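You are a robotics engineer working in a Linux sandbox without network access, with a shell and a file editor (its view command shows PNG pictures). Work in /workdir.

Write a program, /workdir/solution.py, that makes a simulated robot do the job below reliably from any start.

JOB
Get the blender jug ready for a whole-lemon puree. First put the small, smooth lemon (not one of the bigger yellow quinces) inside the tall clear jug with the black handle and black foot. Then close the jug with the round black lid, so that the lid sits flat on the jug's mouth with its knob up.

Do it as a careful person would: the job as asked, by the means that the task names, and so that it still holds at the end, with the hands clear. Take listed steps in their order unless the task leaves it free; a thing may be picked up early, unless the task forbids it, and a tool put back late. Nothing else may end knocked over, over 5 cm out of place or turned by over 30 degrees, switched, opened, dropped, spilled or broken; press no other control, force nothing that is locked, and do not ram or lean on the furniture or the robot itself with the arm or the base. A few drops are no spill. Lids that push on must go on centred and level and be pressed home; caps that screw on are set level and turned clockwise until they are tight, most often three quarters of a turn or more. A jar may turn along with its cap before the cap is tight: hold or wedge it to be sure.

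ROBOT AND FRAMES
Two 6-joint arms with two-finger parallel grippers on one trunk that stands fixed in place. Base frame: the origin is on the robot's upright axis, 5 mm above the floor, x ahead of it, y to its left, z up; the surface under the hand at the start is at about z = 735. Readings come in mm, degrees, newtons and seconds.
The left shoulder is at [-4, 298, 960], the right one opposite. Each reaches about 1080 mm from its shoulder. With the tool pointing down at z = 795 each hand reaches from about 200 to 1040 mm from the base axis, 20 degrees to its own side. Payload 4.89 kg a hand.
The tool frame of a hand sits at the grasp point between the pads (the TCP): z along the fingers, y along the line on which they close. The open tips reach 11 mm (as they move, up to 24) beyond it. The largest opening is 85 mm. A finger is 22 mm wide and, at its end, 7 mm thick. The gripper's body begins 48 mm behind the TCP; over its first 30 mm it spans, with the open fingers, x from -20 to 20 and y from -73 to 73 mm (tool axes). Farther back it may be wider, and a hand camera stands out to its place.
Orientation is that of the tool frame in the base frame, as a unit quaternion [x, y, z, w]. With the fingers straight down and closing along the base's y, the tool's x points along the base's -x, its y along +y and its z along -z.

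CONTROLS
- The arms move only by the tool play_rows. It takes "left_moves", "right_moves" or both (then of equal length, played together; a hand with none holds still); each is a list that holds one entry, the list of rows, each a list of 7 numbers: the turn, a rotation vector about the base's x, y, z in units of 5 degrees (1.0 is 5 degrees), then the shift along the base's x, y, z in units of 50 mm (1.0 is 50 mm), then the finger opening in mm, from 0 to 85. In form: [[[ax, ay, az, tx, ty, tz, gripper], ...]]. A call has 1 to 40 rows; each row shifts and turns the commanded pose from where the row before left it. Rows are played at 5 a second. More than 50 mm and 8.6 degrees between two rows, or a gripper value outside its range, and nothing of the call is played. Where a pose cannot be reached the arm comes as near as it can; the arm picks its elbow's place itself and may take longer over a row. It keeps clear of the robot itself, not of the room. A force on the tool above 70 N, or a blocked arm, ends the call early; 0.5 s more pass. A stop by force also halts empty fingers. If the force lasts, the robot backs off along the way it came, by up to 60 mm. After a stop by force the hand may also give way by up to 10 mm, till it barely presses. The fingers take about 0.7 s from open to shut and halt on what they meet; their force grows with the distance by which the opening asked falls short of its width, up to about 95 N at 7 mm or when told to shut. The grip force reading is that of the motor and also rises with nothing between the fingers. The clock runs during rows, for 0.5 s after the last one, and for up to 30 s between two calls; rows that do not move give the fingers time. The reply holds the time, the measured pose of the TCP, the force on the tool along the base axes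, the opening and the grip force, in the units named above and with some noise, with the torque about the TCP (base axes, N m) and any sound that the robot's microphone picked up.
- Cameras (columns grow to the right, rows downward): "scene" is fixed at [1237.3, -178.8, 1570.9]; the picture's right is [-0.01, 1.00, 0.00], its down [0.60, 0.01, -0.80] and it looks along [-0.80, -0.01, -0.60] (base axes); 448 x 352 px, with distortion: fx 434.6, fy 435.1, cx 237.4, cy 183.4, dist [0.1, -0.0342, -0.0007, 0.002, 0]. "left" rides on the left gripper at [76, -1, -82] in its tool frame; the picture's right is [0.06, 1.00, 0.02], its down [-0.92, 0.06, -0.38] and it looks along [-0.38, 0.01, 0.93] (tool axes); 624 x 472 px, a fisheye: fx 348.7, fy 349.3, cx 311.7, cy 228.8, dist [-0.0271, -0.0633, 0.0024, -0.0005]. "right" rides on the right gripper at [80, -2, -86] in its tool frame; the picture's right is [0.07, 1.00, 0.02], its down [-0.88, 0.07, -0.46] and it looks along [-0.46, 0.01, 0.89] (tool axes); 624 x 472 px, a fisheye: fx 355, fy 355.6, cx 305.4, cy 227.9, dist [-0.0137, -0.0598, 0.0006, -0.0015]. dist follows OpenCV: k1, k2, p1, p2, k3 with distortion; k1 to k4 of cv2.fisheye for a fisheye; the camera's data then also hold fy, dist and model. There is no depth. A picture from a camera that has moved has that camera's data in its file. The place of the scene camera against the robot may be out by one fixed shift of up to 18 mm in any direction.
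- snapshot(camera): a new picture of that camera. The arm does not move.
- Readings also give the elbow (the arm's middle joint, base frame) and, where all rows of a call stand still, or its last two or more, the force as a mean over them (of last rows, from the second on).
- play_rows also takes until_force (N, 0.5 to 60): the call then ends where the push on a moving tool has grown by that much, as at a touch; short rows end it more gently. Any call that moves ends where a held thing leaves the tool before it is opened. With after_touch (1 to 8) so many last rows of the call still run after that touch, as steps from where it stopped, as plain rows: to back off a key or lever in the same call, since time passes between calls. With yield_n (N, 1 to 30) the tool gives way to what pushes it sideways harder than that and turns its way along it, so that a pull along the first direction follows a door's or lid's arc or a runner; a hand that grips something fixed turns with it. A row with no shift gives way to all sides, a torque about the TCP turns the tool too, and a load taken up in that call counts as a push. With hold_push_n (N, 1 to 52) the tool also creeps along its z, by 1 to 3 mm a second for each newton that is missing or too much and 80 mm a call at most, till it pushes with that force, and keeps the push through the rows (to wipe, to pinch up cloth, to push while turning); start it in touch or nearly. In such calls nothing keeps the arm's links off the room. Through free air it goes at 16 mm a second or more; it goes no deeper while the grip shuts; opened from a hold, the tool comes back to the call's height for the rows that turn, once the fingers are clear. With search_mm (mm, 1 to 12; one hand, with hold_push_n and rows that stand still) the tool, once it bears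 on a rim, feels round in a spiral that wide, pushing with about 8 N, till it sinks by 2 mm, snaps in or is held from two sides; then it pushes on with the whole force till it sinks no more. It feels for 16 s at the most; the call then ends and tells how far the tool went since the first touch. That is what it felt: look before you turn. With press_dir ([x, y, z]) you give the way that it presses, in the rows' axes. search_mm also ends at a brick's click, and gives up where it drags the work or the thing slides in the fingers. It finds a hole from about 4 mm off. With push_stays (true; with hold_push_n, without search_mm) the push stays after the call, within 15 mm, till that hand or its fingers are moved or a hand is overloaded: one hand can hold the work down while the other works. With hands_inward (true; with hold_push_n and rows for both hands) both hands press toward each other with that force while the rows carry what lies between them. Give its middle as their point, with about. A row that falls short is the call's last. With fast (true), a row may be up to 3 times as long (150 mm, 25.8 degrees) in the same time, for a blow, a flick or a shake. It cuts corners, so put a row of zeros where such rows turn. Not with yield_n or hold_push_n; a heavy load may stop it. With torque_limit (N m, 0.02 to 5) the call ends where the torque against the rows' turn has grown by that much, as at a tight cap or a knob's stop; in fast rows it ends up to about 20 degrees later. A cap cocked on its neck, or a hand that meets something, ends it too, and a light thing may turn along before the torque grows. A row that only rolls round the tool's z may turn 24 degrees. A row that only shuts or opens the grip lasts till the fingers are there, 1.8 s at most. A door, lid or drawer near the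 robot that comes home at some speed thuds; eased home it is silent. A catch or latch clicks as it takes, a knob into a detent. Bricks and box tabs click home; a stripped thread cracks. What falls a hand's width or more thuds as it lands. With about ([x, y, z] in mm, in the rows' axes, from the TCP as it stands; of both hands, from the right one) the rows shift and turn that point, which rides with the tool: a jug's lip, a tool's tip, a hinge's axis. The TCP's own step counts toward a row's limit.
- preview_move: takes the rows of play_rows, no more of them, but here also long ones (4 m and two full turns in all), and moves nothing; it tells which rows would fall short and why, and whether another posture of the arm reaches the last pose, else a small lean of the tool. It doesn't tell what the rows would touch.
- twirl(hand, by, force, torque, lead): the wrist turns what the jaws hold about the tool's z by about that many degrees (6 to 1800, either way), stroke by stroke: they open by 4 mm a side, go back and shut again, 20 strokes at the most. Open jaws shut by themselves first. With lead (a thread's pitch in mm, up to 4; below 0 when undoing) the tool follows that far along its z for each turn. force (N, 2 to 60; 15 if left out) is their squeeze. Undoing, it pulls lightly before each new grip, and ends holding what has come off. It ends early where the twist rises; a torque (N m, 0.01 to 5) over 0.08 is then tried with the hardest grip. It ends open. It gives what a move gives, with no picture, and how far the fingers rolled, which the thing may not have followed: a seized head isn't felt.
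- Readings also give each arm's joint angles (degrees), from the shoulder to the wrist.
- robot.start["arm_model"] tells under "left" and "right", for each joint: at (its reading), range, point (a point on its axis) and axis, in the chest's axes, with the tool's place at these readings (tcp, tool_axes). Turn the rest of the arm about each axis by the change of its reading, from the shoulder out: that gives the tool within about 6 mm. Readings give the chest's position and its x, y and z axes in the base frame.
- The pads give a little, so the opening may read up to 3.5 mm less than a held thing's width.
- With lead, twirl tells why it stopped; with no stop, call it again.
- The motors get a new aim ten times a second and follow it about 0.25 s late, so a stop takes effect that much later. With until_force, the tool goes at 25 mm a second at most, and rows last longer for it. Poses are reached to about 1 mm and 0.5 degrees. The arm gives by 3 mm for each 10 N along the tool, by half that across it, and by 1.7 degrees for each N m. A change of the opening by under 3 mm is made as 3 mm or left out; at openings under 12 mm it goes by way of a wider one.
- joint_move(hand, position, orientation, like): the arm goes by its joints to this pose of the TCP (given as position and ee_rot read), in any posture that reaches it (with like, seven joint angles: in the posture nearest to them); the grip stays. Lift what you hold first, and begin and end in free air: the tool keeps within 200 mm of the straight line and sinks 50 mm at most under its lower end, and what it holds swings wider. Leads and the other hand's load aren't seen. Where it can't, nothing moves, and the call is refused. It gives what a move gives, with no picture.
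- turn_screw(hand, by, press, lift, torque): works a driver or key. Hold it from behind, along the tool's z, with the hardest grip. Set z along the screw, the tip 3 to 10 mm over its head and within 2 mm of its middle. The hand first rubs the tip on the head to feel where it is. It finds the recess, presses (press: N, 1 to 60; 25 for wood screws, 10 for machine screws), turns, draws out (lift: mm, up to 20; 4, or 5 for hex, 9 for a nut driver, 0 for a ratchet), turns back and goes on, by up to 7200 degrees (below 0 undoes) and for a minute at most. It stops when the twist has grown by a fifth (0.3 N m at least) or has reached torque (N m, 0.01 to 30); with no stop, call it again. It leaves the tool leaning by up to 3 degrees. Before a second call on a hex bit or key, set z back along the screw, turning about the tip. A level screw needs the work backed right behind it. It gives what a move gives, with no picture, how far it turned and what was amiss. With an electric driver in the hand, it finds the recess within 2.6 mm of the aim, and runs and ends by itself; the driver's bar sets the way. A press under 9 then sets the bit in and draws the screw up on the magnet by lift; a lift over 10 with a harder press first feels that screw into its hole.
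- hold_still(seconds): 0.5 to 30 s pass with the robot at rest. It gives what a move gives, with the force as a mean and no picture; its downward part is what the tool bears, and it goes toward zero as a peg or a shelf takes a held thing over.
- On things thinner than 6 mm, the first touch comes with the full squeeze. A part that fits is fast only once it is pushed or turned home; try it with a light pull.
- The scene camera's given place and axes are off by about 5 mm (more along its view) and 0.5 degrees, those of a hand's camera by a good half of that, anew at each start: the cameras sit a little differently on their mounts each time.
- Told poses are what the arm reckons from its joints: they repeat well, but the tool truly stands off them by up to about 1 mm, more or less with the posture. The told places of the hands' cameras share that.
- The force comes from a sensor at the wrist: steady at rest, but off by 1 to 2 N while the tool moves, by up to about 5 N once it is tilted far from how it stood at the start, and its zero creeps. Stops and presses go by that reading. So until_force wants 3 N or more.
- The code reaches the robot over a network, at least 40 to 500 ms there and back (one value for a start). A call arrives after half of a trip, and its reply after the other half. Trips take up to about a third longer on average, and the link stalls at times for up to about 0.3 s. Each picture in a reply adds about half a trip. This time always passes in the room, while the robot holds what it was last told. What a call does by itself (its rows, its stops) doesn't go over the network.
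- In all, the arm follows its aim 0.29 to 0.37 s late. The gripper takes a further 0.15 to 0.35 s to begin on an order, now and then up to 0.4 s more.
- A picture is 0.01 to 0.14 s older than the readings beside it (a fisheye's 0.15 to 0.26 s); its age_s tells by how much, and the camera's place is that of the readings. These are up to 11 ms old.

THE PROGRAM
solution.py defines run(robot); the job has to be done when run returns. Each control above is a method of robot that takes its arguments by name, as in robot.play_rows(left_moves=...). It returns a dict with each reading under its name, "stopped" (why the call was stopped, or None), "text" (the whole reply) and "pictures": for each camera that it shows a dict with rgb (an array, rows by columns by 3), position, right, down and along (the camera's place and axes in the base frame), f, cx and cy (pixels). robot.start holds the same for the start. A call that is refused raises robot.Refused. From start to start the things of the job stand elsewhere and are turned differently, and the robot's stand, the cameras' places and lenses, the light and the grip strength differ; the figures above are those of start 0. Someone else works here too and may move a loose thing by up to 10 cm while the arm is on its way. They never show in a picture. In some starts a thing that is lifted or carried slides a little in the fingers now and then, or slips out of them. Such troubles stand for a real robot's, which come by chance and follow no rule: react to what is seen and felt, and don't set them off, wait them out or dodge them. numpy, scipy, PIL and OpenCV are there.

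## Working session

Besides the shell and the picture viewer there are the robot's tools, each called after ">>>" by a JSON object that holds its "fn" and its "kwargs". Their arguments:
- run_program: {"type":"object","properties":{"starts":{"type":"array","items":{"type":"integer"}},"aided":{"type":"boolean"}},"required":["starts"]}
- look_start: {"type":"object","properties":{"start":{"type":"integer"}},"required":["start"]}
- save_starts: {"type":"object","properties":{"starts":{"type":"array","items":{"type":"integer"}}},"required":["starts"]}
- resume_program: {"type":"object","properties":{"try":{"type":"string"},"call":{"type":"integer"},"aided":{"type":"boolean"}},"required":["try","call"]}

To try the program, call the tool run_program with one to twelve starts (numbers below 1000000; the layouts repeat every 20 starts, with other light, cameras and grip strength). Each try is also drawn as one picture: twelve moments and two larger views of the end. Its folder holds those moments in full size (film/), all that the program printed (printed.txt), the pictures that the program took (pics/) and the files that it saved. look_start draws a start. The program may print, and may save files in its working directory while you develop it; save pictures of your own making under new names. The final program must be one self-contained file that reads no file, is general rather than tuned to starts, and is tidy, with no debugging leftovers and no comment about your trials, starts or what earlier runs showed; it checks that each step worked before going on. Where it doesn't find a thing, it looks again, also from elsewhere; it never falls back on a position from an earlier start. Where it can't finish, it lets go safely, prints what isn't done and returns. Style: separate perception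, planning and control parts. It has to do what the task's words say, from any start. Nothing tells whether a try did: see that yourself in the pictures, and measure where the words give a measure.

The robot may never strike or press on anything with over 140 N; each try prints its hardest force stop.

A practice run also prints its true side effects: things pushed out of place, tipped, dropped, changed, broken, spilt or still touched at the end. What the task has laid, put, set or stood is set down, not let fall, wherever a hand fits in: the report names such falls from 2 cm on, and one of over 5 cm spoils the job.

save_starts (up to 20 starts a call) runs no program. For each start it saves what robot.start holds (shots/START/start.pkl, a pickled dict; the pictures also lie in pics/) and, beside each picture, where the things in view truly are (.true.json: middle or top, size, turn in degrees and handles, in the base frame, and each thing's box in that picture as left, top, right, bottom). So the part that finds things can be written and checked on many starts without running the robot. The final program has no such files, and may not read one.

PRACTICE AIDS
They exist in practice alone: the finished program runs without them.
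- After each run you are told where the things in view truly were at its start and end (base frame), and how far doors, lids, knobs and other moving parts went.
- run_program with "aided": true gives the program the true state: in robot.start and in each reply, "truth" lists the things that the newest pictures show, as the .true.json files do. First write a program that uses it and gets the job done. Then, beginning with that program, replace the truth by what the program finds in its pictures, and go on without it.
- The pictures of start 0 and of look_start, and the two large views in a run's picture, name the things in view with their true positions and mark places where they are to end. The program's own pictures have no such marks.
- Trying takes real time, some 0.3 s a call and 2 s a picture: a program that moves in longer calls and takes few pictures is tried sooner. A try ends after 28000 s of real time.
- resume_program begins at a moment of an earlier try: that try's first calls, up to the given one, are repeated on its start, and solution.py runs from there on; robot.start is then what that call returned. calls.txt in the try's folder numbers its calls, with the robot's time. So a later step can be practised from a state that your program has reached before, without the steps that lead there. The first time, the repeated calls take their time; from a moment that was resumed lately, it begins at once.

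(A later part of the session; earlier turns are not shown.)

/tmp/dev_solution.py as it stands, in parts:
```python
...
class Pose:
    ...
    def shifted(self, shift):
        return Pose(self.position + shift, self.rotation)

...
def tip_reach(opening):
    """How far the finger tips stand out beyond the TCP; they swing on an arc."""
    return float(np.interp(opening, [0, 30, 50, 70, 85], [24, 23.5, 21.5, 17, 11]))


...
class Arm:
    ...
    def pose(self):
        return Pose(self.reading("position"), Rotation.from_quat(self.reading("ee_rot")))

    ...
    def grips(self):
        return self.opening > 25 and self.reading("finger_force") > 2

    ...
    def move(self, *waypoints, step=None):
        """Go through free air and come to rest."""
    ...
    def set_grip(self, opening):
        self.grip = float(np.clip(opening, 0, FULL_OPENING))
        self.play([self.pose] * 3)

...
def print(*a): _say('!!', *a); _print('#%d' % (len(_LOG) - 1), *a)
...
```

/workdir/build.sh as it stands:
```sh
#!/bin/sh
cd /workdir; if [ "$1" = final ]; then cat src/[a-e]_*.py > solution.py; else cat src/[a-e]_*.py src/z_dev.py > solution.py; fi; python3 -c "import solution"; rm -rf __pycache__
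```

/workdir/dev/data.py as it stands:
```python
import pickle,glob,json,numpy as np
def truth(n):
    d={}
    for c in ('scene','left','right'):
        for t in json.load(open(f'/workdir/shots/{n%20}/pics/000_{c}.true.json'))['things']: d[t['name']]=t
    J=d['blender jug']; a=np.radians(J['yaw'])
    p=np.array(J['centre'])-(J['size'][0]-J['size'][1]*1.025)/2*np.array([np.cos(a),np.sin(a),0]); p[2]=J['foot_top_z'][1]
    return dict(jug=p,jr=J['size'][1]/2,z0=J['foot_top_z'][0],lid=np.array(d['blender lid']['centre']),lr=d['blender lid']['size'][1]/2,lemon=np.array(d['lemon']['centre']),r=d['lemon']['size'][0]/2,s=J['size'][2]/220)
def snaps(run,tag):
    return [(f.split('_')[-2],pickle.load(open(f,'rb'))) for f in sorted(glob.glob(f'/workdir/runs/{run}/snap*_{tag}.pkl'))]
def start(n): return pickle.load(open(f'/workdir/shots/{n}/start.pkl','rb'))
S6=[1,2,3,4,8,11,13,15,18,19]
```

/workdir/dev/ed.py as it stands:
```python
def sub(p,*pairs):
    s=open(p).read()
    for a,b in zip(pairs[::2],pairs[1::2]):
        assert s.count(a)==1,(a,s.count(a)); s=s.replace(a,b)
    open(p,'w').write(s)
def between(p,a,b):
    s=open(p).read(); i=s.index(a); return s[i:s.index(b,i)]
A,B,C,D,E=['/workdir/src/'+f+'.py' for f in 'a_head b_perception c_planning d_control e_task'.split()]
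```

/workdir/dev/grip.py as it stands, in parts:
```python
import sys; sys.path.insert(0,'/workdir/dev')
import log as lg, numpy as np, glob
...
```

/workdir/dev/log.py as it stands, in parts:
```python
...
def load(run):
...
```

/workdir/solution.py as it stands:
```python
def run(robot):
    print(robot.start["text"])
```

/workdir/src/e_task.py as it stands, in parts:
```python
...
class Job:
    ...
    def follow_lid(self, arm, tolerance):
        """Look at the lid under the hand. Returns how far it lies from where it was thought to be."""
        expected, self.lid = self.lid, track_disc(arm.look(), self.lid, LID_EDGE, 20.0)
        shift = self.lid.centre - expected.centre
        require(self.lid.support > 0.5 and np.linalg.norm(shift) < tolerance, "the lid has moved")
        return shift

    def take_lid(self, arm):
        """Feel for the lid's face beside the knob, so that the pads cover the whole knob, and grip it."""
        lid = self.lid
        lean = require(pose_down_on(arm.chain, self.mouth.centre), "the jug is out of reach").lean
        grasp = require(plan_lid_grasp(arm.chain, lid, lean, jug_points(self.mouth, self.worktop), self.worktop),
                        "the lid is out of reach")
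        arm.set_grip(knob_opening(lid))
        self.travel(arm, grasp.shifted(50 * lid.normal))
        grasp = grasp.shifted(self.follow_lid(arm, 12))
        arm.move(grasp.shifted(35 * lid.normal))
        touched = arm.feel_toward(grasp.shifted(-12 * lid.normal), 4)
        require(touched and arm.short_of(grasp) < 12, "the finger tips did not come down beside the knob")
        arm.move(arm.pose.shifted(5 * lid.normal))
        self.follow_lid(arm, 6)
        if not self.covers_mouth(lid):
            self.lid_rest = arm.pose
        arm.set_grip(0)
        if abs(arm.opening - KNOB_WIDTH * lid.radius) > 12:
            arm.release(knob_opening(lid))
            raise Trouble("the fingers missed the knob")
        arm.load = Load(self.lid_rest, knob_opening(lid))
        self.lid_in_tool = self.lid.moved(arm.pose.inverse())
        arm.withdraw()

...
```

```bash
cd /workdir; cat > dev/calls.py <<'E'
import glob,json,os,sys
run=sys.argv[1]; a,b=int(sys.argv[2]),int(sys.argv[3])
L=[l.split() for l in open(f'/workdir/runs/{run}/calls.txt')]
pics=sorted(glob.glob(f'/workdir/runs/{run}/pics/*.json'))[3:]
k=0;t0=0;out=[]
for l in L:
    t=float(l[1])
    if l[3]=='snapshot':
        j=json.load(open(pics[k])); out.append('\n%s:%s%s'%(l[0],os.path.basename(pics[k])[:5],[round(x) for x in j['position']])); k+=1
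    else: out.append('%s(%.1f)'%(l[0],t-t0))
    t0=t
print(' '.join(out[a-1:b]))
E
python3 dev/calls.py 020_start205 20 75
cat > /tmp/e.py <<'E'
import sys; sys.path.insert(0,'/workdir/dev')
from ed import *
sub(E,'''        lid = self.lid
        lean = require''','''        lid = self.lid
        knob_width = KNOB_WIDTH * lid.radius
        lean = require''',
'''        arm.move(arm.pose.shifted(5 * lid.normal))
''','''        closing_swing = tip_reach(knob_width) - tip_reach(arm.opening)
        arm.move(arm.pose.shifted((closing_swing + 1.5) * lid.normal))
''',
'''        arm.set_grip(0)
        if abs(arm.opening - KNOB_WIDTH * lid.radius) > 12:
''','''        arm.set_grip(knob_width)
        arm.set_grip(0)
        if not arm.grips() or abs(arm.opening - knob_width) > 12:
''')
E
python3 /tmp/e.py
```

```text
20:025_r[803, -443, 1198] 21(3.3) 22(4.3) 
23:029_r[660, -334, 890] 24(4.8) 
25:032_r[700, -368, 806] 26(1.8) 27(1.9) 
28:035_r[700, -368, 807] 29(0.7) 30(2.7) 31(1.7) 32(1.3) 33(1.7) 34(1.8) 
35:044_l[337, 525, 1307] 36(2.7) 
37:046_l[578, 404, 1308] 38(2.7) 
39:049_l[498, 174, 1307] 40(2.9) 
41:051_l[217, 234, 1307] 42(3.7) 
43:054_r[344, -514, 1309] 44(2.7) 
45:056_r[584, -396, 1308] 46(2.7) 
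47:059_r[503, -165, 1309] 48(2.9) 
49:061_r[225, -225, 1309] 50(5.6) 51(3.0) 
52:065_l[488, 43, 1197] 53(1.9) 
54:068_l[530, 99, 1197] 55(7.6) 56(3.0) 
57:072_r[647, -389, 1198] 58(2.3) 
59:074_r[628, -567, 1199] 60(2.3) 
61:077_r[746, -489, 1198] 62(3.2) 63(4.4) 
64:081_r[676, -331, 890] 65(5.0) 
66:083_r[693, -382, 806] 67(1.8) 68(1.6) 
69:087_r[693, -382, 807] 70(2.1) 
71:089_r[688, -367, 832] 72(2.3) 73(8.3) 
74:093_r[535, -8, 1198] 75(2.1)
```

```bash
cd /workdir; grep -n -A16 "touched = arm.feel_toward" src/e_task.py; ./build.sh; python3 -c "import solution"; wc -l solution.py
```

```text
342:        touched = arm.feel_toward(grasp.shifted(-12 * lid.normal), 4)
343-        require(touched and arm.short_of(grasp) < 12, "the finger tips did not come down beside the knob")
344-        closing_swing = tip_reach(knob_width) - tip_reach(arm.opening)
345-        arm.move(arm.pose.shifted((closing_swing + 1.5) * lid.normal))
346-        self.follow_lid(arm, 6)
347-        if not self.covers_mouth(lid):
348-            self.lid_rest = arm.pose
349-        arm.set_grip(knob_width)
350-        arm.set_grip(0)
351-        if not arm.grips() or abs(arm.opening - knob_width) > 12:
352-            arm.release(knob_opening(lid))
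353-            raise Trouble("the fingers missed the knob")
354-        arm.load = Load(self.lid_rest, knob_opening(lid))
355-        self.lid_in_tool = self.lid.moved(arm.pose.inverse())
356-        arm.withdraw()
357-
358-    def seating_pose(self, arm):
1461 solution.py
```

>>> {"fn": "run_program", "kwargs": {"starts": [202,204,33,30], "aided": true}}

```text
start 202: the program ran to its end; ended at 219 s after 121 calls; force stops 0; side effects: none; picture: runs/023_start202/film.png
truly, at the start (base frame, mm): lemon middle [723.0, -491.0, 785.0], turned -94.0 degrees; blender jug middle [528.0, 10.0, 862.0], turned 173.0 degrees; blender lid middle [411.0, 326.0, 774.0], turned -61.0 degrees; body lotion pump bottle pump middle [756.0, 110.0, 957.0], slid to -0.0 (shut 0.0, open 13.0); pink rose middle [406.0, -326.0, 828.0], turned -94.0 degrees; evening primrose flower middle [435.0, -363.0, 826.0], turned -92.0 degrees; mallow flower middle [466.0, -348.0, 813.0], turned -94.0 degrees; red rose middle [385.0, -363.0, 831.0], turned -94.0 degrees
truly, at the end (base frame, mm): lemon middle [573.0, -12.0, 813.0], turned 39.0 degrees; blender jug middle [529.0, 10.0, 862.0], turned 173.0 degrees; blender lid middle [556.0, 7.0, 979.0], turned -81.0 degrees; open primrose flower middle [390.0, -511.0, 845.0], turned -94.0 degrees; mixing beaker middle [386.0, -506.0, 844.0], turned -156.0 degrees; peppermint sprig middle [378.0, -503.0, 832.0], turned -94.0 degrees; red rose middle [385.0, -363.0, 831.0], turned -94.0 degrees; evening primrose flower middle [435.0, -363.0, 826.0], turned -92.0 degrees; pink rose middle [406.0, -326.0, 828.0], turned -94.0 degrees; mortar middle [433.0, 514.0, 799.0], turned -102.0 degrees; white yarrow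 sprig middle [401.0, -429.0, 802.0], turned -91.0 degrees; mallow flower middle [466.0, -348.0, 813.0], turned -94.0 degrees; bunch of leaves middle [386.0, -506.0, 783.0], turned -94.0 degrees; pink yarrow sprig middle [382.0, -410.0, 792.0], turned -94.0 degrees; marigold sprig middle [428.0, -427.0, 798.0], turned -92.0 degrees; rosebud sprig middle [448.0, -428.0, 801.0], turned -91.0 degrees
truly, parts that move: body lotion pump bottle pump slides from 0 (shut) to 13 (open) mm: -0 at the start, -0 to -0 on the way, -0 at the end; lid safety pin slides from 0 (shut) to 5 (open) mm: -0 at the start, -0 to -0 on the way, -0 at the end
#63 Trouble: the lid has moved.
#121 Done: the lemon is in the jug and the lid sits flat on its mouth.
cpu 27

start 204: the program ran to its end; ended at 195 s after 90 calls; force stops 0; side effects: none; picture: runs/023_start204/film.png
truly, at the start (base frame, mm): lemon middle [790.0, -366.0, 856.0], turned -90.0 degrees; blender jug middle [513.0, 110.0, 934.0], turned -2.0 degrees; blender lid middle [459.0, 385.0, 845.0], turned 179.0 degrees; pink rose middle [463.0, -221.0, 901.0], turned -90.0 degrees; red rose middle [444.0, -259.0, 904.0], turned -90.0 degrees; evening primrose flower middle [494.0, -256.0, 897.0], turned -89.0 degrees
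truly, at the end (base frame, mm): lemon middle [463.0, 122.0, 884.0], turned 13.0 degrees; blender jug middle [513.0, 110.0, 934.0], turned -2.0 degrees; blender lid middle [486.0, 110.0, 1051.0], turned 159.0 degrees; open primrose flower middle [458.0, -407.0, 917.0], turned -90.0 degrees; mixing beaker middle [454.0, -403.0, 916.0], turned -152.0 degrees; peppermint sprig middle [446.0, -399.0, 903.0], turned -90.0 degrees; wooden spoon middle [496.0, -749.0, 1001.0], turned 28.0 degrees; mortar middle [452.0, 606.0, 874.0], turned -100.0 degrees; red rose middle [444.0, -259.0, 904.0], turned -90.0 degrees
truly, parts that move: body lotion pump bottle pump slides from 0 (shut) to 14 (open) mm: -0 at the start, -0 to -0 on the way, -0 at the end; spray button slides from 0 (shut) to 5 (open) mm: -0 at the start, -0 to -0 on the way, -0 at the end; lid safety pin slides from 0 (shut) to 5 (open) mm: -0 at the start, -0 to -0 on the way, -0 at the end
#90 Done: the lemon is in the jug and the lid sits flat on its mouth.
cpu 20

start 33: the program ran to its end; ended at 170 s after 89 calls; force stops 0; side effects: none; picture: runs/023_start33/film.png
truly, at the start (base frame, mm): lemon middle [796.0, -267.0, 760.0], turned -85.0 degrees; blender jug middle [466.0, 159.0, 827.0], turned -145.0 degrees; blender lid middle [452.0, 343.0, 750.0], turned -9.0 degrees; lid safety pin middle [431.0, 134.0, 918.0], slid to -0.0 (shut 0.0, open 5.0); pink rose middle [503.0, -168.0, 799.0], turned -85.0 degrees; evening primrose flower middle [532.0, -196.0, 795.0], turned -83.0 degrees; red rose middle [489.0, -202.0, 802.0], turned -85.0 degrees; mint sprig middle [564.0, -187.0, 768.0], turned -86.0 degrees; short yarrow sprig middle [500.0, -190.0,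 765.0], turned -85.0 degrees; clover sprig middle [504.0, -205.0, 760.0], turned -85.0 degrees; thyme sprig middle [584.0, -215.0, 764.0], turned -84.0 degrees; lemon balm sprig middle [562.0, -220.0, 773.0], turned -84.0 degrees; pink yarrow sprig middle [493.0, -243.0, 766.0], turned -85.0 degrees; white yarrow sprig middle [512.0, -257.0, 775.0], turned -83.0 degrees; rosemary sprig middle [555.0, -246.0, 767.0], turned -83.0 degrees; rosebud sprig middle [551.0, -250.0, 775.0], turned -82.0 degrees
truly, at the end (base frame, mm): lemon middle [480.0, 152.0, 785.0], turned -5.0 degrees; blender jug middle [466.0, 159.0, 827.0], turned -145.0 degrees; blender lid middle [485.0, 171.0, 929.0], turned -18.0 degrees; wooden spoon middle [572.0, -622.0, 888.0], turned 33.0 degrees; mortar middle [417.0, 550.0, 778.0], turned -77.0 degrees; open primrose flower middle [513.0, -329.0, 813.0], turned -85.0 degrees; mixing beaker middle [509.0, -325.0, 812.0], turned -147.0 degrees; peppermint sprig middle [502.0, -323.0, 801.0], turned -85.0 degrees; wide cooking pot middle [596.0, -596.0, 838.0], turned -85.0 degrees; jar lid middle [378.0, 673.0, 778.0], turned -69.0 degrees; salve jar middle [378.0, 673.0, 756.0], turned -69.0 degrees; lid middle [483.0, 742.0, 806.0], turned -56.0 degrees; jar lid middle [648.0, 276.0, 851.0], turned -86.0 degrees; left heat knob middle [497.0, -679.0, 759.0], turned to 0.0 degrees (shut 0.0, open 130.0); pestle middle [599.0, 539.0, 751.0], turned -91.0 degrees; red rose middle [489.0, -202.0, 802.0], turned -85.0 degrees
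truly, parts that move: lid safety pin slides from 0 (shut) to 5 (open) mm: -0 at the start, -0 to -0 on the way, -0 at the end; left heat knob turns from 0 (shut) to 130 (open) degrees: 0 at the start, 0 to 0 on the way, 0 at the end; spray button slides from 0 (shut) to 5 (open) mm: -0 at the start, -0 to -0 on the way, -0 at the end; dial turns from 0 (shut) to 355 (open) degrees: 0 at the start, 0 to 0 on the way, 0 at the end
#89 Done: the lemon is in the jug and the lid sits flat on its mouth.
cpu 19

start 30: the program ran to its end; ended at 230 s after 121 calls; force stops 0; side effects: none; picture: runs/023_start30/film.png
truly, at the start (base frame, mm): lemon middle [745.0, -431.0, 749.0], turned -93.0 degrees; blender jug middle [576.0, 24.0, 817.0], turned -161.0 degrees; blender lid middle [491.0, 212.0, 739.0], turned 178.0 degrees; screw cap middle [643.0, 277.0, 852.0], turned 1.0 degrees; pink rose middle [464.0, -290.0, 788.0], turned -93.0 degrees; stock bottle middle [643.0, 277.0, 790.0], turned 1.0 degrees; red rose middle [445.0, -323.0, 791.0], turned -93.0 degrees; evening primrose flower middle [489.0, -323.0, 785.0], turned -91.0 degrees; mallow flower middle [516.0, -310.0, 774.0], turned -92.0 degrees; measuring jug middle [752.0, 238.0, 792.0], turned 118.0 degrees; open primrose flower middle [451.0, -453.0, 802.0], turned -93.0 degrees; wilted primrose flower middle [490.0, -385.0, 769.0], turned -104.0 degrees; short yarrow sprig middle [457.0, -312.0, 754.0], turned -93.0 degrees; mint sprig middle [523.0, -318.0, 758.0], turned -94.0 degrees; pink yarrow sprig middle [444.0, -365.0, 755.0], turned -93.0 degrees; thyme sprig middle [538.0, -349.0, 754.0], turned -93.0 degrees
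truly, at the end (base frame, mm): lemon middle [579.0, 23.0, 775.0], turned -7.0 degrees; blender jug middle [576.0, 23.0, 817.0], turned -161.0 degrees; blender lid middle [599.0, 31.0, 920.0], turned 172.0 degrees; open primrose flower middle [451.0, -453.0, 802.0], turned -93.0 degrees; mixing beaker middle [448.0, -449.0, 801.0], turned -155.0 degrees; peppermint sprig middle [441.0, -446.0, 790.0], turned -93.0 degrees; jar lid middle [456.0, 545.0, 766.0], turned -131.0 degrees; mortar middle [475.0, 429.0, 768.0], turned -57.0 degrees; lid middle [555.0, 530.0, 794.0], turned -35.0 degrees; red rose middle [445.0, -323.0, 791.0], turned -93.0 degrees; wooden spoon middle [470.0, -756.0, 877.0], turned 26.0 degrees; evening primrose flower middle [489.0, -323.0, 785.0], turned -91.0 degrees; white yarrow sprig middle [461.0, -381.0, 764.0], turned -91.0 degrees; pink rose middle [464.0, -290.0, 788.0], turned -93.0 degrees; salve jar middle [456.0, 545.0, 745.0], turned -131.0 degrees; pink yarrow sprig middle [444.0, -365.0, 755.0], turned -93.0 degrees
truly, parts that move: lid safety pin slides from 0 (shut) to 5 (open) mm: -0 at the start, -0 to -0 on the way, -0 at the end; spray button slides from 0 (shut) to 5 (open) mm: -0 at the start, -0 to -0 on the way, -0 at the end; dial turns from 0 (shut) to 355 (open) degrees: 0 at the start, 0 to 0 on the way, 0 at the end
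#63 Trouble: the lid has moved.
#121 Done: the lemon is in the jug and the lid sits flat on its mouth.
cpu 25
```

```bash
cd /workdir; python3 dev/g3.py 023; ./build.sh final; python3 -c "import solution"; md5sum solution.py; grep -c pickle solution.py
```

```text
023_start202 101 lean  0 touch 5.6 tcp 5.9 Fz 2.1 o 54.7 86.0 dt 1.8 -> 54.7 85.8 
023_start204 69 lean  1 touch 6.2 tcp 6.7 Fz 3.1 o 54.4 93.6 dt 2.5 -> 54.4 93.3 
023_start30 101 lean  1 touch 10.4 tcp 10.6 Fz 2.3 o 48.7 82.1 dt 1.8 -> 48.7 81.9 
023_start33 69 lean  1 touch 9.0 tcp 9.3 Fz 0.5 o 47.3 65.7 dt 2.0 -> 47.3 65.6 
32b51b078d7f18d4431ff55531b0daf6  solution.py
0
```

>>> {"fn": "run_program", "kwargs": {"starts": [210,211,212,213,214,215,216,217,218,219]}}

```text
start 210: the program ran to its end; ended at 247 s after 127 calls; force stops 0; side effects: none; picture: runs/024_start210/film.png
truly, at the start (base frame, mm): lemon middle [745.0, -431.0, 749.0], turned -93.0 degrees; blender jug middle [576.0, 24.0, 817.0], turned -161.0 degrees; blender lid middle [491.0, 212.0, 739.0], turned 178.0 degrees; pink rose middle [464.0, -290.0, 788.0], turned -93.0 degrees; evening primrose flower middle [489.0, -323.0, 785.0], turned -91.0 degrees; mallow flower middle [516.0, -310.0, 774.0], turned -92.0 degrees; red rose middle [445.0, -323.0, 791.0], turned -93.0 degrees; screw cap middle [643.0, 277.0, 852.0], turned 1.0 degrees; mint sprig middle [523.0, -318.0, 758.0], turned -94.0 degrees; wilted primrose flower middle [490.0, -385.0, 769.0], turned -104.0 degrees; short yarrow sprig middle [457.0, -312.0, 754.0], turned -93.0 degrees; thyme sprig middle [538.0, -349.0, 754.0], turned -93.0 degrees; lemon balm sprig middle [516.0, -352.0, 762.0], turned -92.0 degrees; clover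 sprig middle [460.0, -328.0, 749.0], turned -93.0 degrees; pink yarrow sprig middle [444.0, -365.0, 755.0], turned -93.0 degrees; open primrose flower middle [451.0, -453.0, 802.0], turned -93.0 degrees
truly, at the end (base frame, mm): lemon middle [595.0, 10.0, 775.0], turned 29.0 degrees; blender jug middle [576.0, 23.0, 817.0], turned -161.0 degrees; blender lid middle [598.0, 30.0, 920.0], turned 163.0 degrees; open primrose flower middle [451.0, -453.0, 802.0], turned -93.0 degrees; mixing beaker middle [448.0, -449.0, 801.0], turned -155.0 degrees; peppermint sprig middle [441.0, -446.0, 790.0], turned -93.0 degrees; jar lid middle [456.0, 545.0, 766.0], turned -131.0 degrees; mortar middle [475.0, 429.0, 768.0], turned -57.0 degrees; lid middle [555.0, 530.0, 794.0], turned -35.0 degrees; red rose middle [445.0, -323.0, 791.0], turned -93.0 degrees; wooden spoon middle [470.0, -756.0, 877.0], turned 26.0 degrees; evening primrose flower middle [489.0, -323.0, 785.0], turned -91.0 degrees; white yarrow sprig middle [461.0, -381.0, 764.0], turned -91.0 degrees; pink rose middle [464.0, -290.0, 788.0], turned -93.0 degrees; salve jar middle [456.0, 545.0, 745.0], turned -131.0 degrees; pink yarrow sprig middle [444.0, -365.0, 755.0], turned -93.0 degrees
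truly, parts that move: spray button slides from 0 (shut) to 5 (open) mm: -0 at the start, -0 to -0 on the way, -0 at the end; lid safety pin slides from 0 (shut) to 5 (open) mm: -0 at the start, -0 to -0 on the way, -0 at the end; dial turns from 0 (shut) to 355 (open) degrees: 0 at the start, 0 to 0 on the way, 0 at the end
Trouble: the lid has moved.
Done: the lemon is in the jug and the lid sits flat on its mouth.

start 211: the program ran to its end; ended at 230 s after 122 calls; force stops 0; side effects: none; picture: runs/024_start211/film.png
truly, at the start (base frame, mm): lemon middle [691.0, -438.0, 708.0], turned -95.0 degrees; blender jug middle [465.0, 41.0, 778.0], turned -90.0 degrees; blender lid middle [465.0, 226.0, 698.0], turned -81.0 degrees; lid safety pin middle [465.0, -5.0, 873.0], slid to -0.0 (shut 0.0, open 5.0); crumpled tissue middle [658.0, -309.0, 708.0]; plastic stopper middle [630.0, -365.0, 695.0], turned -95.0 degrees; mallow flower middle [462.0, -304.0, 734.0], turned -95.0 degrees; evening primrose flower middle [433.0, -317.0, 745.0], turned -93.0 degrees; loose thyme stalk middle [613.0, -410.0, 692.0], turned -95.0 degrees; oval grater middle [557.0, -285.0, 699.0], turned -107.0 degrees; lemon balm sprig middle [460.0, -347.0, 722.0], turned -94.0 degrees; thyme sprig middle [483.0, -346.0, 712.0], turned -94.0 degrees; pink rose middle [408.0, -283.0, 748.0], turned -95.0 degrees; open primrose flower middle [389.0, -450.0, 763.0], turned -95.0 degrees; quince middle [650.0, -536.0, 711.0], turned -134.0 degrees; leafy quince middle [727.0, -474.0, 724.0], turned -95.0 degrees
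truly, at the end (base frame, mm): lemon middle [474.0, 85.0, 734.0], turned -1.0 degrees; blender jug middle [465.0, 41.0, 778.0], turned -90.0 degrees; blender lid middle [466.0, 64.0, 884.0], turned -108.0 degrees; open primrose flower middle [389.0, -450.0, 763.0], turned -95.0 degrees; mixing beaker middle [386.0, -445.0, 762.0], turned -157.0 degrees; peppermint sprig middle [379.0, -442.0, 751.0], turned -95.0 degrees; wooden spoon middle [397.0, -761.0, 832.0], turned 23.0 degrees; mortar middle [452.0, 428.0, 721.0], turned -81.0 degrees; red rose middle [388.0, -315.0, 750.0], turned -95.0 degrees; bunch of leaves middle [386.0, -445.0, 706.0], turned -95.0 degrees; jar lid middle [447.0, 585.0, 722.0], turned -139.0 degrees; evening primrose flower middle [433.0, -317.0, 745.0], turned -93.0 degrees; white yarrow sprig middle [402.0, -376.0, 724.0], turned -94.0 degrees; lid middle [578.0, 533.0, 748.0], turned -56.0 degrees; marigold sprig middle [425.0, -375.0, 721.0], turned -94.0 degrees; pink rose middle [408.0, -283.0, 748.0], turned -95.0 degrees
truly, parts that move: lid safety pin slides from 0 (shut) to 5 (open) mm: -0 at the start, -0 to -0 on the way, -0 at the end; spray button slides from 0 (shut) to 4 (open) mm: -0 at the start, -0 to -0 on the way, -0 at the end; dial turns from 0 (shut) to 355 (open) degrees: 0 at the start, 0 to 0 on the way, 0 at the end
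Trouble: the lid has moved.
Done: the lemon is in the jug and the lid sits flat on its mouth.

start 212: the program ran to its end; ended at 211 s after 101 calls; force stops 0; side effects: none; picture: runs/024_start212/film.png
truly, at the start (base frame, mm): lemon middle [699.0, -419.0, 703.0], turned -95.0 degrees; blender jug middle [649.0, 9.0, 772.0], turned -7.0 degrees; blender lid middle [499.0, 210.0, 693.0], turned -175.0 degrees; measuring jug middle [736.0, 241.0, 746.0], turned 147.0 degrees; evening primrose flower middle [445.0, -301.0, 739.0], turned -93.0 degrees; mortar middle [539.0, 446.0, 714.0], turned -62.0 degrees; screw cap middle [787.0, 395.0, 786.0], turned -64.0 degrees; mallow flower middle [473.0, -288.0, 729.0], turned -95.0 degrees; pink rose middle [429.0, -264.0, 742.0], turned -83.0 degrees; open primrose flower middle [403.0, -432.0, 757.0], turned -95.0 degrees; red rose middle [401.0, -300.0, 744.0], turned -95.0 degrees
truly, at the end (base frame, mm): lemon middle [606.0, 24.0, 728.0], turned -10.0 degrees; blender jug middle [649.0, 9.0, 772.0], turned -7.0 degrees; blender lid middle [626.0, 10.0, 876.0], turned 180.0 degrees; open primrose flower middle [403.0, -432.0, 757.0], turned -95.0 degrees; mixing beaker middle [399.0, -427.0, 756.0], turned -157.0 degrees; peppermint sprig middle [392.0, -424.0, 745.0], turned -95.0 degrees; wooden spoon middle [411.0, -737.0, 825.0], turned 24.0 degrees; bunch of leaves middle [399.0, -427.0, 701.0], turned -95.0 degrees; red rose middle [401.0, -300.0, 744.0], turned -95.0 degrees; jar lid middle [481.0, 599.0, 718.0], turned -95.0 degrees; evening primrose flower middle [445.0, -301.0, 739.0], turned -93.0 degrees; white yarrow sprig middle [414.0, -359.0, 718.0],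 turned -92.0 degrees; wide cooking pot middle [440.0, -715.0, 779.0], turned -95.0 degrees; marigold sprig middle [438.0, -358.0, 715.0], turned -93.0 degrees; rosebud sprig middle [455.0, -359.0, 717.0], turned -93.0 degrees; mortar middle [539.0, 446.0, 714.0], turned -62.0 degrees
truly, parts that move: lid safety pin slides from 0 (shut) to 5 (open) mm: -0 at the start, -0 to -0 on the way, -0 at the end; spray button slides from 0 (shut) to 5 (open) mm: -0 at the start, -0 to -0 on the way, -0 at the end; dial turns from 0 (shut) to 355 (open) degrees: 0 at the start, 0 to 0 on the way, 0 at the end
Done: the lemon is in the jug and the lid sits flat on its mouth.

start 213: the program ran to its end; ended at 1188 s after 628 calls; force stops 0; side effects: none; picture: runs/024_start213/film.png
truly, at the start (base frame, mm): lemon middle [796.0, -267.0, 760.0], turned -85.0 degrees; blender jug middle [466.0, 159.0, 827.0], turned -145.0 degrees; blender lid middle [452.0, 343.0, 750.0], turned -9.0 degrees; jar lid middle [648.0, 276.0, 851.0], turned -86.0 degrees; screw cap middle [703.0, 155.0, 867.0], turned 167.0 degrees; measuring jug middle [730.0, 368.0, 805.0], turned 171.0 degrees; jam jar middle [648.0, 276.0, 792.0], turned -86.0 degrees
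truly, at the end (base frame, mm): lemon middle [796.0, -267.0, 760.0], turned -85.0 degrees; blender jug middle [466.0, 159.0, 827.0], turned -145.0 degrees; blender lid middle [452.0, 343.0, 750.0], turned -9.0 degrees; wooden spoon middle [572.0, -622.0, 888.0], turned 33.0 degrees; mortar middle [417.0, 550.0, 778.0], turned -77.0 degrees; open primrose flower middle [513.0, -329.0, 813.0], turned -85.0 degrees; mixing beaker middle [509.0, -325.0, 812.0], turned -147.0 degrees; wide cooking pot middle [596.0, -596.0, 838.0], turned -85.0 degrees; peppermint sprig middle [502.0, -323.0, 801.0], turned -85.0 degrees; jar lid middle [378.0, 673.0, 778.0], turned -69.0 degrees; salve jar middle [378.0, 673.0, 756.0], turned -69.0 degrees; lid middle [483.0, 742.0, 806.0], turned -56.0 degrees; jar lid middle [648.0, 276.0, 851.0], turned -86.0 degrees; left heat knob middle [497.0, -679.0, 759.0], turned to 0.0 degrees (shut 0.0, open 130.0)
truly, parts that move: left heat knob turns from 0 (shut) to 130 (open) degrees: 0 at the start, 0 to 0 on the way, 0 at the end; spray button slides from 0 (shut) to 5 (open) mm: -0 at the start, -0 to -0 on the way, -0 at the end; kitchen scale tare button slides from 0 (shut) to 2 (open) mm: -0 at the start, -0 to -0 on the way, -0 at the end; lid safety pin slides from 0 (shut) to 5 (open) mm: -0 at the start, -0 to -0 on the way, -0 at the end; dial turns from 0 (shut) to 355 (open) degrees: 0 at the start, 0 to 0 on the way, 0 at the end; right heat knob turns from 0 (shut) to 130 (open) degrees: 0 at the start, 0 to 0 on the way, 0 at the end
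Trouble: the lemon is not in sight.
Trouble: the lemon is not in sight.
Trouble: the lemon is not in sight.
Trouble: the lemon is not in sight.
Trouble: the lemon is not in sight.
Trouble: the lemon is not in sight.
Trouble: the lemon is not in sight.
Trouble: the lemon is not in sight.
Trouble: the lemon is not in sight.
Trouble: the lemon is not in sight.
Not done: the lemon is not in the jug, and the jug is not closed.

start 214: the program ran to its end; ended at 163 s after 89 calls; force stops 0; side effects: none; picture: runs/024_start214/film.png
truly, at the start (base frame, mm): lemon middle [702.0, -344.0, 774.0], turned -87.0 degrees; blender jug middle [352.0, 52.0, 842.0], turned 93.0 degrees; blender lid middle [353.0, 278.0, 764.0], turned -122.0 degrees; screw cap middle [617.0, 466.0, 884.0], turned -48.0 degrees; measuring jug middle [642.0, 311.0, 823.0], turned 153.0 degrees; lid safety pin middle [350.0, 95.0, 934.0], slid to -0.0 (shut 0.0, open 5.0); lid middle [795.0, 597.0, 1030.0], turned -87.0 degrees; stock bottle middle [617.0, 466.0, 819.0], turned -48.0 degrees; funnel middle [769.0, 118.0, 813.0], turned -57.0 degrees; pestle middle [515.0, 479.0, 765.0], turned -117.0 degrees; pink rose middle [409.0, -232.0, 814.0], turned -87.0 degrees
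truly, at the end (base frame, mm): lemon middle [332.0, 39.0, 800.0], turned 35.0 degrees; blender jug middle [351.0, 52.0, 842.0], turned 92.0 degrees; blender lid middle [353.0, 27.0, 944.0], turned -145.0 degrees; wooden spoon middle [463.0, -694.0, 905.0], turned 31.0 degrees; open primrose flower middle [413.0, -396.0, 827.0], turned -87.0 degrees; screw cap middle [617.0, 466.0, 884.0], turned -48.0 degrees; mixing beaker middle [409.0, -392.0, 826.0], turned -149.0 degrees; peppermint sprig middle [402.0, -389.0, 815.0], turned -87.0 degrees; lid middle [479.0, 605.0, 821.0], turned -130.0 degrees; mortar middle [399.0, 511.0, 789.0], turned -58.0 degrees; wide cooking pot middle [488.0, -668.0, 854.0], turned -87.0 degrees; jar lid middle [402.0, 634.0, 793.0], turned -103.0 degrees; red rose middle [394.0, -267.0, 816.0], turned -87.0 degrees; lavender oil bottle middle [479.0, 605.0, 786.0], turned -130.0 degrees; pestle middle [515.0, 479.0, 765.0], turned -117.0 degrees; white yarrow sprig middle [415.0, -323.0, 788.0], turned -85.0 degrees
truly, parts that move: lid safety pin slides from 0 (shut) to 5 (open) mm: -0 at the start, -0 to -0 on the way, -0 at the end; spray button slides from 0 (shut) to 5 (open) mm: -0 at the start, -0 to -0 on the way, -0 at the end; dial turns from 0 (shut) to 355 (open) degrees: 0 at the start, 0 to 0 on the way, 0 at the end
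Done: the lemon is in the jug and the lid sits flat on its mouth.

start 215: the program ran to its end; ended at 185 s after 92 calls; force stops 0; side effects: lemon broken; picture: runs/024_start215/film.png
truly, at the start (base frame, mm): lemon middle [762.0, -461.0, 728.0], turned -93.0 degrees; blender jug middle [555.0, 41.0, 802.0], turned -10.0 degrees; blender lid middle [565.0, 257.0, 717.0], turned 163.0 degrees; pink rose middle [455.0, -305.0, 769.0], turned -94.0 degrees; evening primrose flower middle [483.0, -340.0, 767.0], turned -92.0 degrees; mallow flower middle [513.0, -326.0, 755.0], turned -93.0 degrees; red rose middle [435.0, -340.0, 772.0], turned -93.0 degrees; mint sprig middle [520.0, -335.0, 737.0], turned -94.0 degrees; short yarrow sprig middle [448.0, -328.0, 733.0], turned -93.0 degrees
truly, at the end (base frame, mm): lemon middle [516.0, 67.0, 754.0], turned 2.0 degrees; blender jug middle [555.0, 41.0, 802.0], turned -10.0 degrees; blender lid middle [530.0, 46.0, 915.0], turned 144.0 degrees; open primrose flower middle [440.0, -483.0, 786.0], turned -93.0 degrees; peppermint sprig middle [429.0, -475.0, 773.0], turned -93.0 degrees; mixing beaker middle [436.0, -478.0, 785.0], turned -156.0 degrees; red rose middle [435.0, -340.0, 772.0], turned -93.0 degrees; evening primrose flower middle [483.0, -340.0, 767.0], turned -92.0 degrees; mortar middle [501.0, 491.0, 740.0], turned -103.0 degrees; pink rose middle [455.0, -305.0, 769.0], turned -94.0 degrees; white yarrow sprig middle [451.0, -404.0, 744.0], turned -91.0 degrees; pink yarrow sprig middle [433.0, -386.0, 735.0], turned -93.0 degrees; marigold sprig middle [477.0, -402.0, 741.0], turned -91.0 degrees; rosebud sprig middle [496.0, -402.0, 743.0], turned -91.0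 degrees; rosemary sprig middle [499.0, -399.0, 735.0], turned -92.0 degrees; lemon balm sprig middle [512.0, -372.0, 743.0], turned -92.0 degrees
truly, parts that move: spray button slides from 0 (shut) to 4 (open) mm: -0 at the start, -0 to -0 on the way, -0 at the end
Done: the lemon is in the jug and the lid sits flat on its mouth.

start 216: the program ran to its end; ended at 200 s after 90 calls; force stops 0; side effects: none; picture: runs/024_start216/film.png
truly, at the start (base frame, mm): lemon middle [782.0, -417.0, 852.0], turned -91.0 degrees; blender jug middle [546.0, 28.0, 927.0], turned -91.0 degrees; blender lid middle [514.0, 248.0, 842.0], turned 134.0 degrees
truly, at the end (base frame, mm): lemon middle [527.0, 69.0, 881.0], turned 6.0 degrees; blender jug middle [546.0, 28.0, 927.0], turned -91.0 degrees; blender lid middle [545.0, 53.0, 1039.0], turned 121.0 degrees; open primrose flower middle [463.0, -452.0, 911.0], turned -91.0 degrees; peppermint sprig middle [452.0, -445.0, 898.0], turned -91.0 degrees; mixing beaker middle [459.0, -448.0, 910.0], turned -153.0 degrees; red rose middle [452.0, -310.0, 899.0], turned -91.0 degrees; mortar middle [514.0, 472.0, 871.0], turned -47.0 degrees; wooden spoon middle [495.0, -781.0, 996.0], turned 28.0 degrees; lid middle [583.0, 596.0, 904.0], turned -79.0 degrees; jar lid middle [417.0, 668.0, 873.0], turned -60.0 degrees; evening primrose flower middle [500.0, -308.0, 891.0], turned -88.0 degrees; white yarrow sprig middle [471.0, -373.0, 869.0], turned -88.0 degrees; pink rose middle [470.0, -274.0, 896.0], turned -91.0 degrees; pink yarrow sprig middle [452.0, -356.0, 859.0], turned -91.0 degrees; marigold sprig middle [496.0, -370.0, 866.0], turned -89.0 degrees
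truly, parts that move: spray button slides from 0 (shut) to 6 (open) mm: -0 at the start, -0 to -0 on the way, -0 at the end; lid safety pin slides from 0 (shut) to 5 (open) mm: -0 at the start, -0 to -0 on the way, -0 at the end
Done: the lemon is in the jug and the lid sits flat on its mouth.

start 217: the program ran to its end; ended at 172 s after 90 calls; force stops 0; side effects: none; picture: runs/024_start217/film.png
truly, at the start (base frame, mm): lemon middle [741.0, -408.0, 799.0], turned -92.0 degrees; blender jug middle [629.0, 70.0, 869.0], turned 175.0 degrees; blender lid middle [556.0, 275.0, 789.0], turned -19.0 degrees; pink rose middle [454.0, -269.0, 840.0], turned -92.0 degrees; evening primrose flower middle [480.0, -301.0, 836.0], turned -89.0 degrees; red rose middle [436.0, -302.0, 843.0], turned -92.0 degrees; mallow flower middle [508.0, -288.0, 825.0], turned -93.0 degrees; mint sprig middle [514.0, -296.0, 808.0], turned -93.0 degrees; short yarrow sprig middle [448.0, -291.0, 805.0], turned -92.0 degrees; wilted primrose flower middle [482.0, -364.0, 820.0], turned -101.0 degrees; thyme sprig middle [530.0, -327.0, 805.0], turned -92.0 degrees; lemon balm sprig middle [508.0, -330.0, 813.0], turned -91.0 degrees; pink yarrow sprig middle [435.0, -345.0, 806.0], turned -92.0 degrees; white yarrow sprig middle [452.0, -361.0, 814.0], turned -90.0 degrees; rosemary sprig middle [497.0, -356.0, 807.0], turned -90.0 degrees; open primrose flower middle [444.0, -434.0, 853.0], turned -92.0 degrees
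truly, at the end (base frame, mm): lemon middle [664.0, 46.0, 826.0], turned 62.0 degrees; blender jug middle [629.0, 70.0, 869.0], turned 175.0 degrees; blender lid middle [654.0, 67.0, 973.0], turned -30.0 degrees; open primrose flower middle [444.0, -434.0, 853.0], turned -92.0 degrees; mixing beaker middle [440.0, -430.0, 852.0], turned -154.0 degrees; peppermint sprig middle [433.0, -427.0, 841.0], turned -92.0 degrees; jar lid middle [601.0, 533.0, 895.0], turned 120.0 degrees; wooden spoon middle [466.0, -741.0, 933.0], turned 26.0 degrees; mortar middle [492.0, 483.0, 817.0], turned -122.0 degrees; jar lid middle [441.0, 598.0, 819.0], turned -73.0 degrees; red rose middle [436.0, -302.0, 843.0], turned -92.0 degrees; evening primrose flower middle [480.0, -301.0, 836.0], turned -89.0 degrees; white yarrow sprig middle [452.0, -361.0, 814.0], turned -90.0 degrees; pink rose middle [454.0, -269.0, 840.0], turned -92.0 degrees; marigold sprig middle [475.0, -359.0, 812.0], turned -91.0 degrees; pink yarrow sprig middle [435.0, -345.0, 806.0], turned -92.0 degrees
truly, parts that move: spray button slides from 0 (shut) to 5 (open) mm: -0 at the start, -0 to -0 on the way, -0 at the end; dial turns from 0 (shut) to 355 (open) degrees: 0 at the start, 0 to 0 on the way, 0 at the end; lid safety pin slides from 0 (shut) to 5 (open) mm: -0 at the start, -0 to -0 on the way, -0 at the end
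Done: the lemon is in the jug and the lid sits flat on its mouth.

start 218: the program ran to its end; ended at 271 s after 121 calls; force stops 0; side effects: none; picture: runs/024_start218/film.png
truly, at the start (base frame, mm): lemon middle [759.0, -480.0, 772.0], turned -94.0 degrees; blender jug middle [515.0, 55.0, 848.0], turned -176.0 degrees; blender lid middle [595.0, 248.0, 761.0], turned 85.0 degrees; pink rose middle [446.0, -317.0, 814.0], turned -94.0 degrees; evening primrose flower middle [474.0, -353.0, 812.0], turned -92.0 degrees; red rose middle [425.0, -353.0, 817.0], turned -94.0 degrees; mallow flower middle [505.0, -339.0, 800.0], turned -94.0 degrees; mint sprig middle [512.0, -349.0, 781.0], turned -95.0 degrees; short yarrow sprig middle [439.0, -341.0, 777.0], turned -94.0 degrees; clover sprig middle [441.0, -359.0, 772.0], turned -94.0 degrees; thyme sprig middle [529.0, -384.0, 776.0], turned -93.0 degrees; lemon balm sprig middle [504.0, -386.0, 787.0], turned -93.0 degrees; pink yarrow sprig middle [422.0, -400.0, 779.0], turned -94.0 degrees; white yarrow sprig middle [441.0, -418.0, 788.0], turned -91.0 degrees; rosemary sprig middle [491.0, -414.0, 779.0], turned -92.0 degrees; patterned bowl middle [471.0, -379.0, 768.0], turned -94.0 degrees
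truly, at the end (base frame, mm): lemon middle [566.0, 50.0, 800.0], turned 178.0 degrees; blender jug middle [515.0, 55.0, 848.0], turned -176.0 degrees; blender lid middle [542.0, 56.0, 964.0], turned 58.0 degrees; open primrose flower middle [429.0, -500.0, 832.0], turned -94.0 degrees; peppermint sprig middle [418.0, -491.0, 818.0], turned -94.0 degrees; mixing beaker middle [425.0, -495.0, 830.0], turned -156.0 degrees; red rose middle [425.0, -353.0, 817.0], turned -94.0 degrees; evening primrose flower middle [474.0, -353.0, 812.0], turned -92.0 degrees; pink rose middle [446.0, -317.0, 814.0], turned -94.0 degrees; bunch of leaves middle [425.0, -495.0, 769.0], turned -94.0 degrees; white yarrow sprig middle [441.0, -418.0, 788.0], turned -91.0 degrees; mortar middle [503.0, 509.0, 785.0], turned -70.0 degrees; pink yarrow sprig middle [422.0, -400.0, 779.0], turned -94.0 degrees; marigold sprig middle [467.0, -417.0, 785.0], turned -92.0 degrees; rosebud sprig middle [487.0, -417.0, 787.0], turned -92.0 degrees; rosemary sprig middle [491.0, -414.0, 779.0], turned -92.0 degrees
truly, parts that move: lid safety pin slides from 0 (shut) to 5 (open) mm: -0 at the start, -0 to -0 on the way, -0 at the end; spray button slides from 0 (shut) to 5 (open) mm: -0 at the start, -0 to -0 on the way, -0 at the end
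Trouble: the lid has moved.
Done: the lemon is in the jug and the lid sits flat on its mouth.

start 219: the program ran to its end; ended at 268 s after 130 calls; force stops 0; side effects: none; picture: runs/024_start219/film.png
truly, at the start (base frame, mm): lemon middle [718.0, -276.0, 697.0], turned -83.0 degrees; blender jug middle [452.0, 96.0, 765.0], turned -83.0 degrees; blender lid middle [351.0, 292.0, 688.0], turned 102.0 degrees; screw cap middle [637.0, 542.0, 780.0], turned -106.0 degrees; lid middle [750.0, 660.0, 925.0], turned -83.0 degrees; measuring jug middle [637.0, 369.0, 733.0], turned 168.0 degrees; lid safety pin middle [458.0, 53.0, 856.0], slid to -0.0 (shut 0.0, open 5.0); stock bottle middle [637.0, 542.0, 728.0], turned -106.0 degrees; tea strainer middle [751.0, 450.0, 690.0], turned -87.0 degrees; funnel middle [762.0, 261.0, 723.0], turned -61.0 degrees; evening primrose flower middle [450.0, -212.0, 733.0], turned -82.0 degrees; pink rose middle [423.0, -193.0, 736.0], turned -86.0 degrees; pestle middle [500.0, 533.0, 689.0], turned -133.0 degrees; olive oil bottle middle [750.0, 660.0, 800.0], turned -83.0 degrees; red rose middle [408.0, -220.0, 738.0], turned -83.0 degrees
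truly, at the end (base frame, mm): lemon middle [431.0, 108.0, 723.0], turned 18.0 degrees; blender jug middle [452.0, 96.0, 765.0], turned -83.0 degrees; blender lid middle [451.0, 118.0, 867.0], turned 86.0 degrees; wooden spoon middle [503.0, -638.0, 818.0], turned 35.0 degrees; open primrose flower middle [435.0, -346.0, 750.0], turned -83.0 degrees; wide cooking pot middle [526.0, -611.0, 772.0], turned -83.0 degrees; mixing beaker middle [431.0, -343.0, 749.0], turned -145.0 degrees; peppermint sprig middle [424.0, -341.0, 738.0], turned -83.0 degrees; mortar middle [353.0, 579.0, 711.0], turned -101.0 degrees; lid middle [464.0, 636.0, 737.0], turned -143.0 degrees; screw cap middle [637.0, 542.0, 780.0], turned -106.0 degrees; pestle middle [500.0, 533.0, 689.0], turned -133.0 degrees; lavender oil bottle middle [464.0, 636.0, 706.0], turned -143.0 degrees; jar lid middle [269.0, 662.0, 712.0], turned -74.0 degrees; red rose middle [408.0, -220.0, 738.0], turned -83.0 degrees; white yarrow sprig middle [433.0, -274.0, 712.0], turned -82.0 degrees
truly, parts that move: lid safety pin slides from 0 (shut) to 5 (open) mm: -0 at the start, -0 to -0 on the way, -0 at the end; left heat knob turns from 0 (shut) to 130 (open) degrees: 0 at the start, 0 to 0 on the way, 0 at the end; spray button slides from 0 (shut) to 5 (open) mm: -0 at the start, -0 to -0 on the way, -0 at the end
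Trouble: the left hand has lost what it held.
Done: the lemon is in the jug and the lid sits flat on its mouth.
```

```bash
cd /workdir; cp solution.py v/solution_024.py; python3 dev/calls.py 024_start213 1 64; echo; python3 dev/calls.py 024_start215 20 55; cat dev/mont.py | head -30; cat dev/t1.py | head -30
```

```text
1(3.4) 2(3.2) 
3:004_l[259, 206, 1322] 4(3.1) 
5:006_l[539, 265, 1322] 6(3.9) 
7:009_r[260, -203, 1323] 8(3.1) 
9:011_r[540, -264, 1323] 10(6.6) 11(2.8) 
12:015_l[428, 166, 1146] 13(2.1) 
14:018_l[464, 226, 1146] 15(7.1) 16(4.1) 
17:022_r[764, -617, 1098] 18(2.9) 
19:025_r[694, -783, 1099] 20(2.4) 
21:027_r[820, -738, 1151] 22(5.2) 23(3.5) 
24:031_l[649, 356, 1145] 25(2.7) 
26:034_l[602, 182, 1145] 27(2.5) 
28:036_l[732, 241, 1144] 29(5.3) 30(3.4) 
31:040_r[416, -150, 1171] 32(2.7) 
33:043_r[494, -313, 1171] 34(2.5) 
35:045_r[554, -183, 1171] 36(4.0) 
37:048_r[405, -264, 1174] 38(2.5) 
39:050_r[440, -440, 1173] 40(2.5) 
41:053_r[531, -330, 1174] 42(4.4) 43(3.6) 
44:057_l[278, 838, 1146] 45(2.7) 
46:059_l[418, 723, 1145] 47(2.8) 
48:062_l[418, 866, 1146] 49(4.5) 50(3.8) 
51:066_r[673, -689, 1131] 52(2.5) 
53:068_r[583, -843, 1132] 54(2.6) 
55:070_r[720, -820, 1154] 56(3.0) 
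57:073_l[339, 525, 1322] 58(2.9) 
59:075_l[579, 405, 1322] 60(2.9) 
61:078_l[499, 176, 1322] 62(3.1) 
63:080_l[218, 235, 1322] 64(4.2)


20:026_r[786, -461, 1144] 21(3.6) 22(4.3) 
23:030_r[648, -338, 848] 24(5.0) 
25:033_r[688, -378, 766] 26(2.0) 27(2.0) 28(2.2) 29(1.5) 30(1.8) 
31:040_r[688, -378, 767] 32(2.3) 
33:043_r[677, -365, 792] 34(2.5) 35(8.3) 
36:047_r[527, -4, 1143] 37(2.3) 
38:049_r[478, 45, 1144] 39(5.2) 
40:052_l[404, 383, 1180] 41(3.0) 
42:054_l[404, 383, 1180] 43(4.6) 
44:057_l[404, 383, 1180] 45(1.9) 
46:059_r[476, -7, 968] 47(3.1) 48(2.7) 
49:063_r[526, -6, 1144] 50(2.2) 
51:065_r[478, 44, 1144] 52(7.3) 53(2.4) 
54:069_l[445, 235, 1141] 55(2.3)
import sys,cv2,numpy as np
out,cols=sys.argv[1],int(sys.argv[2]); fs=sys.argv[3:]
ims=[cv2.resize(cv2.imread(f),(624,472)) for f in fs]
for im,f in zip(ims,fs): cv2.putText(im,f[-40:],(3,465),0,.45,(0,255,255),1)
while len(ims)%cols: ims.append(np.zeros_like(ims[0]))
cv2.imwrite(out,np.vstack([np.hstack(ims[i:i+cols]) for i in range(0,len(ims),cols)]),[1,92])
import sys,time,glob; sys.path.insert(0,'/workdir/dev')
from data import *
exec(''.join(open(f).read() for f in sorted(glob.glob('/workdir/src/[a-e]_*.py'))))
np.set_printoptions(precision=1,suppress=True)
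```

```bash
cd /workdir; python3 dev/mont.py v/a.jpg 2 runs/024_start215/pics/033_right.png runs/024_start215/pics/040_right.png runs/024_start213/pics/011_right.png runs/024_start213/pics/009_right.png; cat > solution.py <<'E'
import numpy as np
from scipy.spatial.transform import Rotation as R
np.set_printoptions(precision=1,suppress=True)
def show(c,d,h='right'):
    t=[t for t in d.get('truth') or [] if isinstance(t,dict) and t['name']=='lemon']
    p=R.from_quat(d[h+'_ee_rot']).inv().apply(np.array(t[0]['centre'])-d[h+'_position']) if t else None
    print(c,d['t'],p,d[h+'_opening'],d[h+'_finger_force'],d[h+'_contact_force'],t and (t[0]['size'],t[0].get('tilt'),t[0].get('yaw')),(d['stopped'] or '')[:50],d.get('heard'))
def run(robot):
    d=robot.start; show('start',d); o=d['right_opening']
    for k in range(4):
        o-=3.1; d=robot.play_rows(right_moves=[[[0,0,0,0,0,0,o]]*3]); show('%.1f'%o,d)
E
```

```text
(no output)
```

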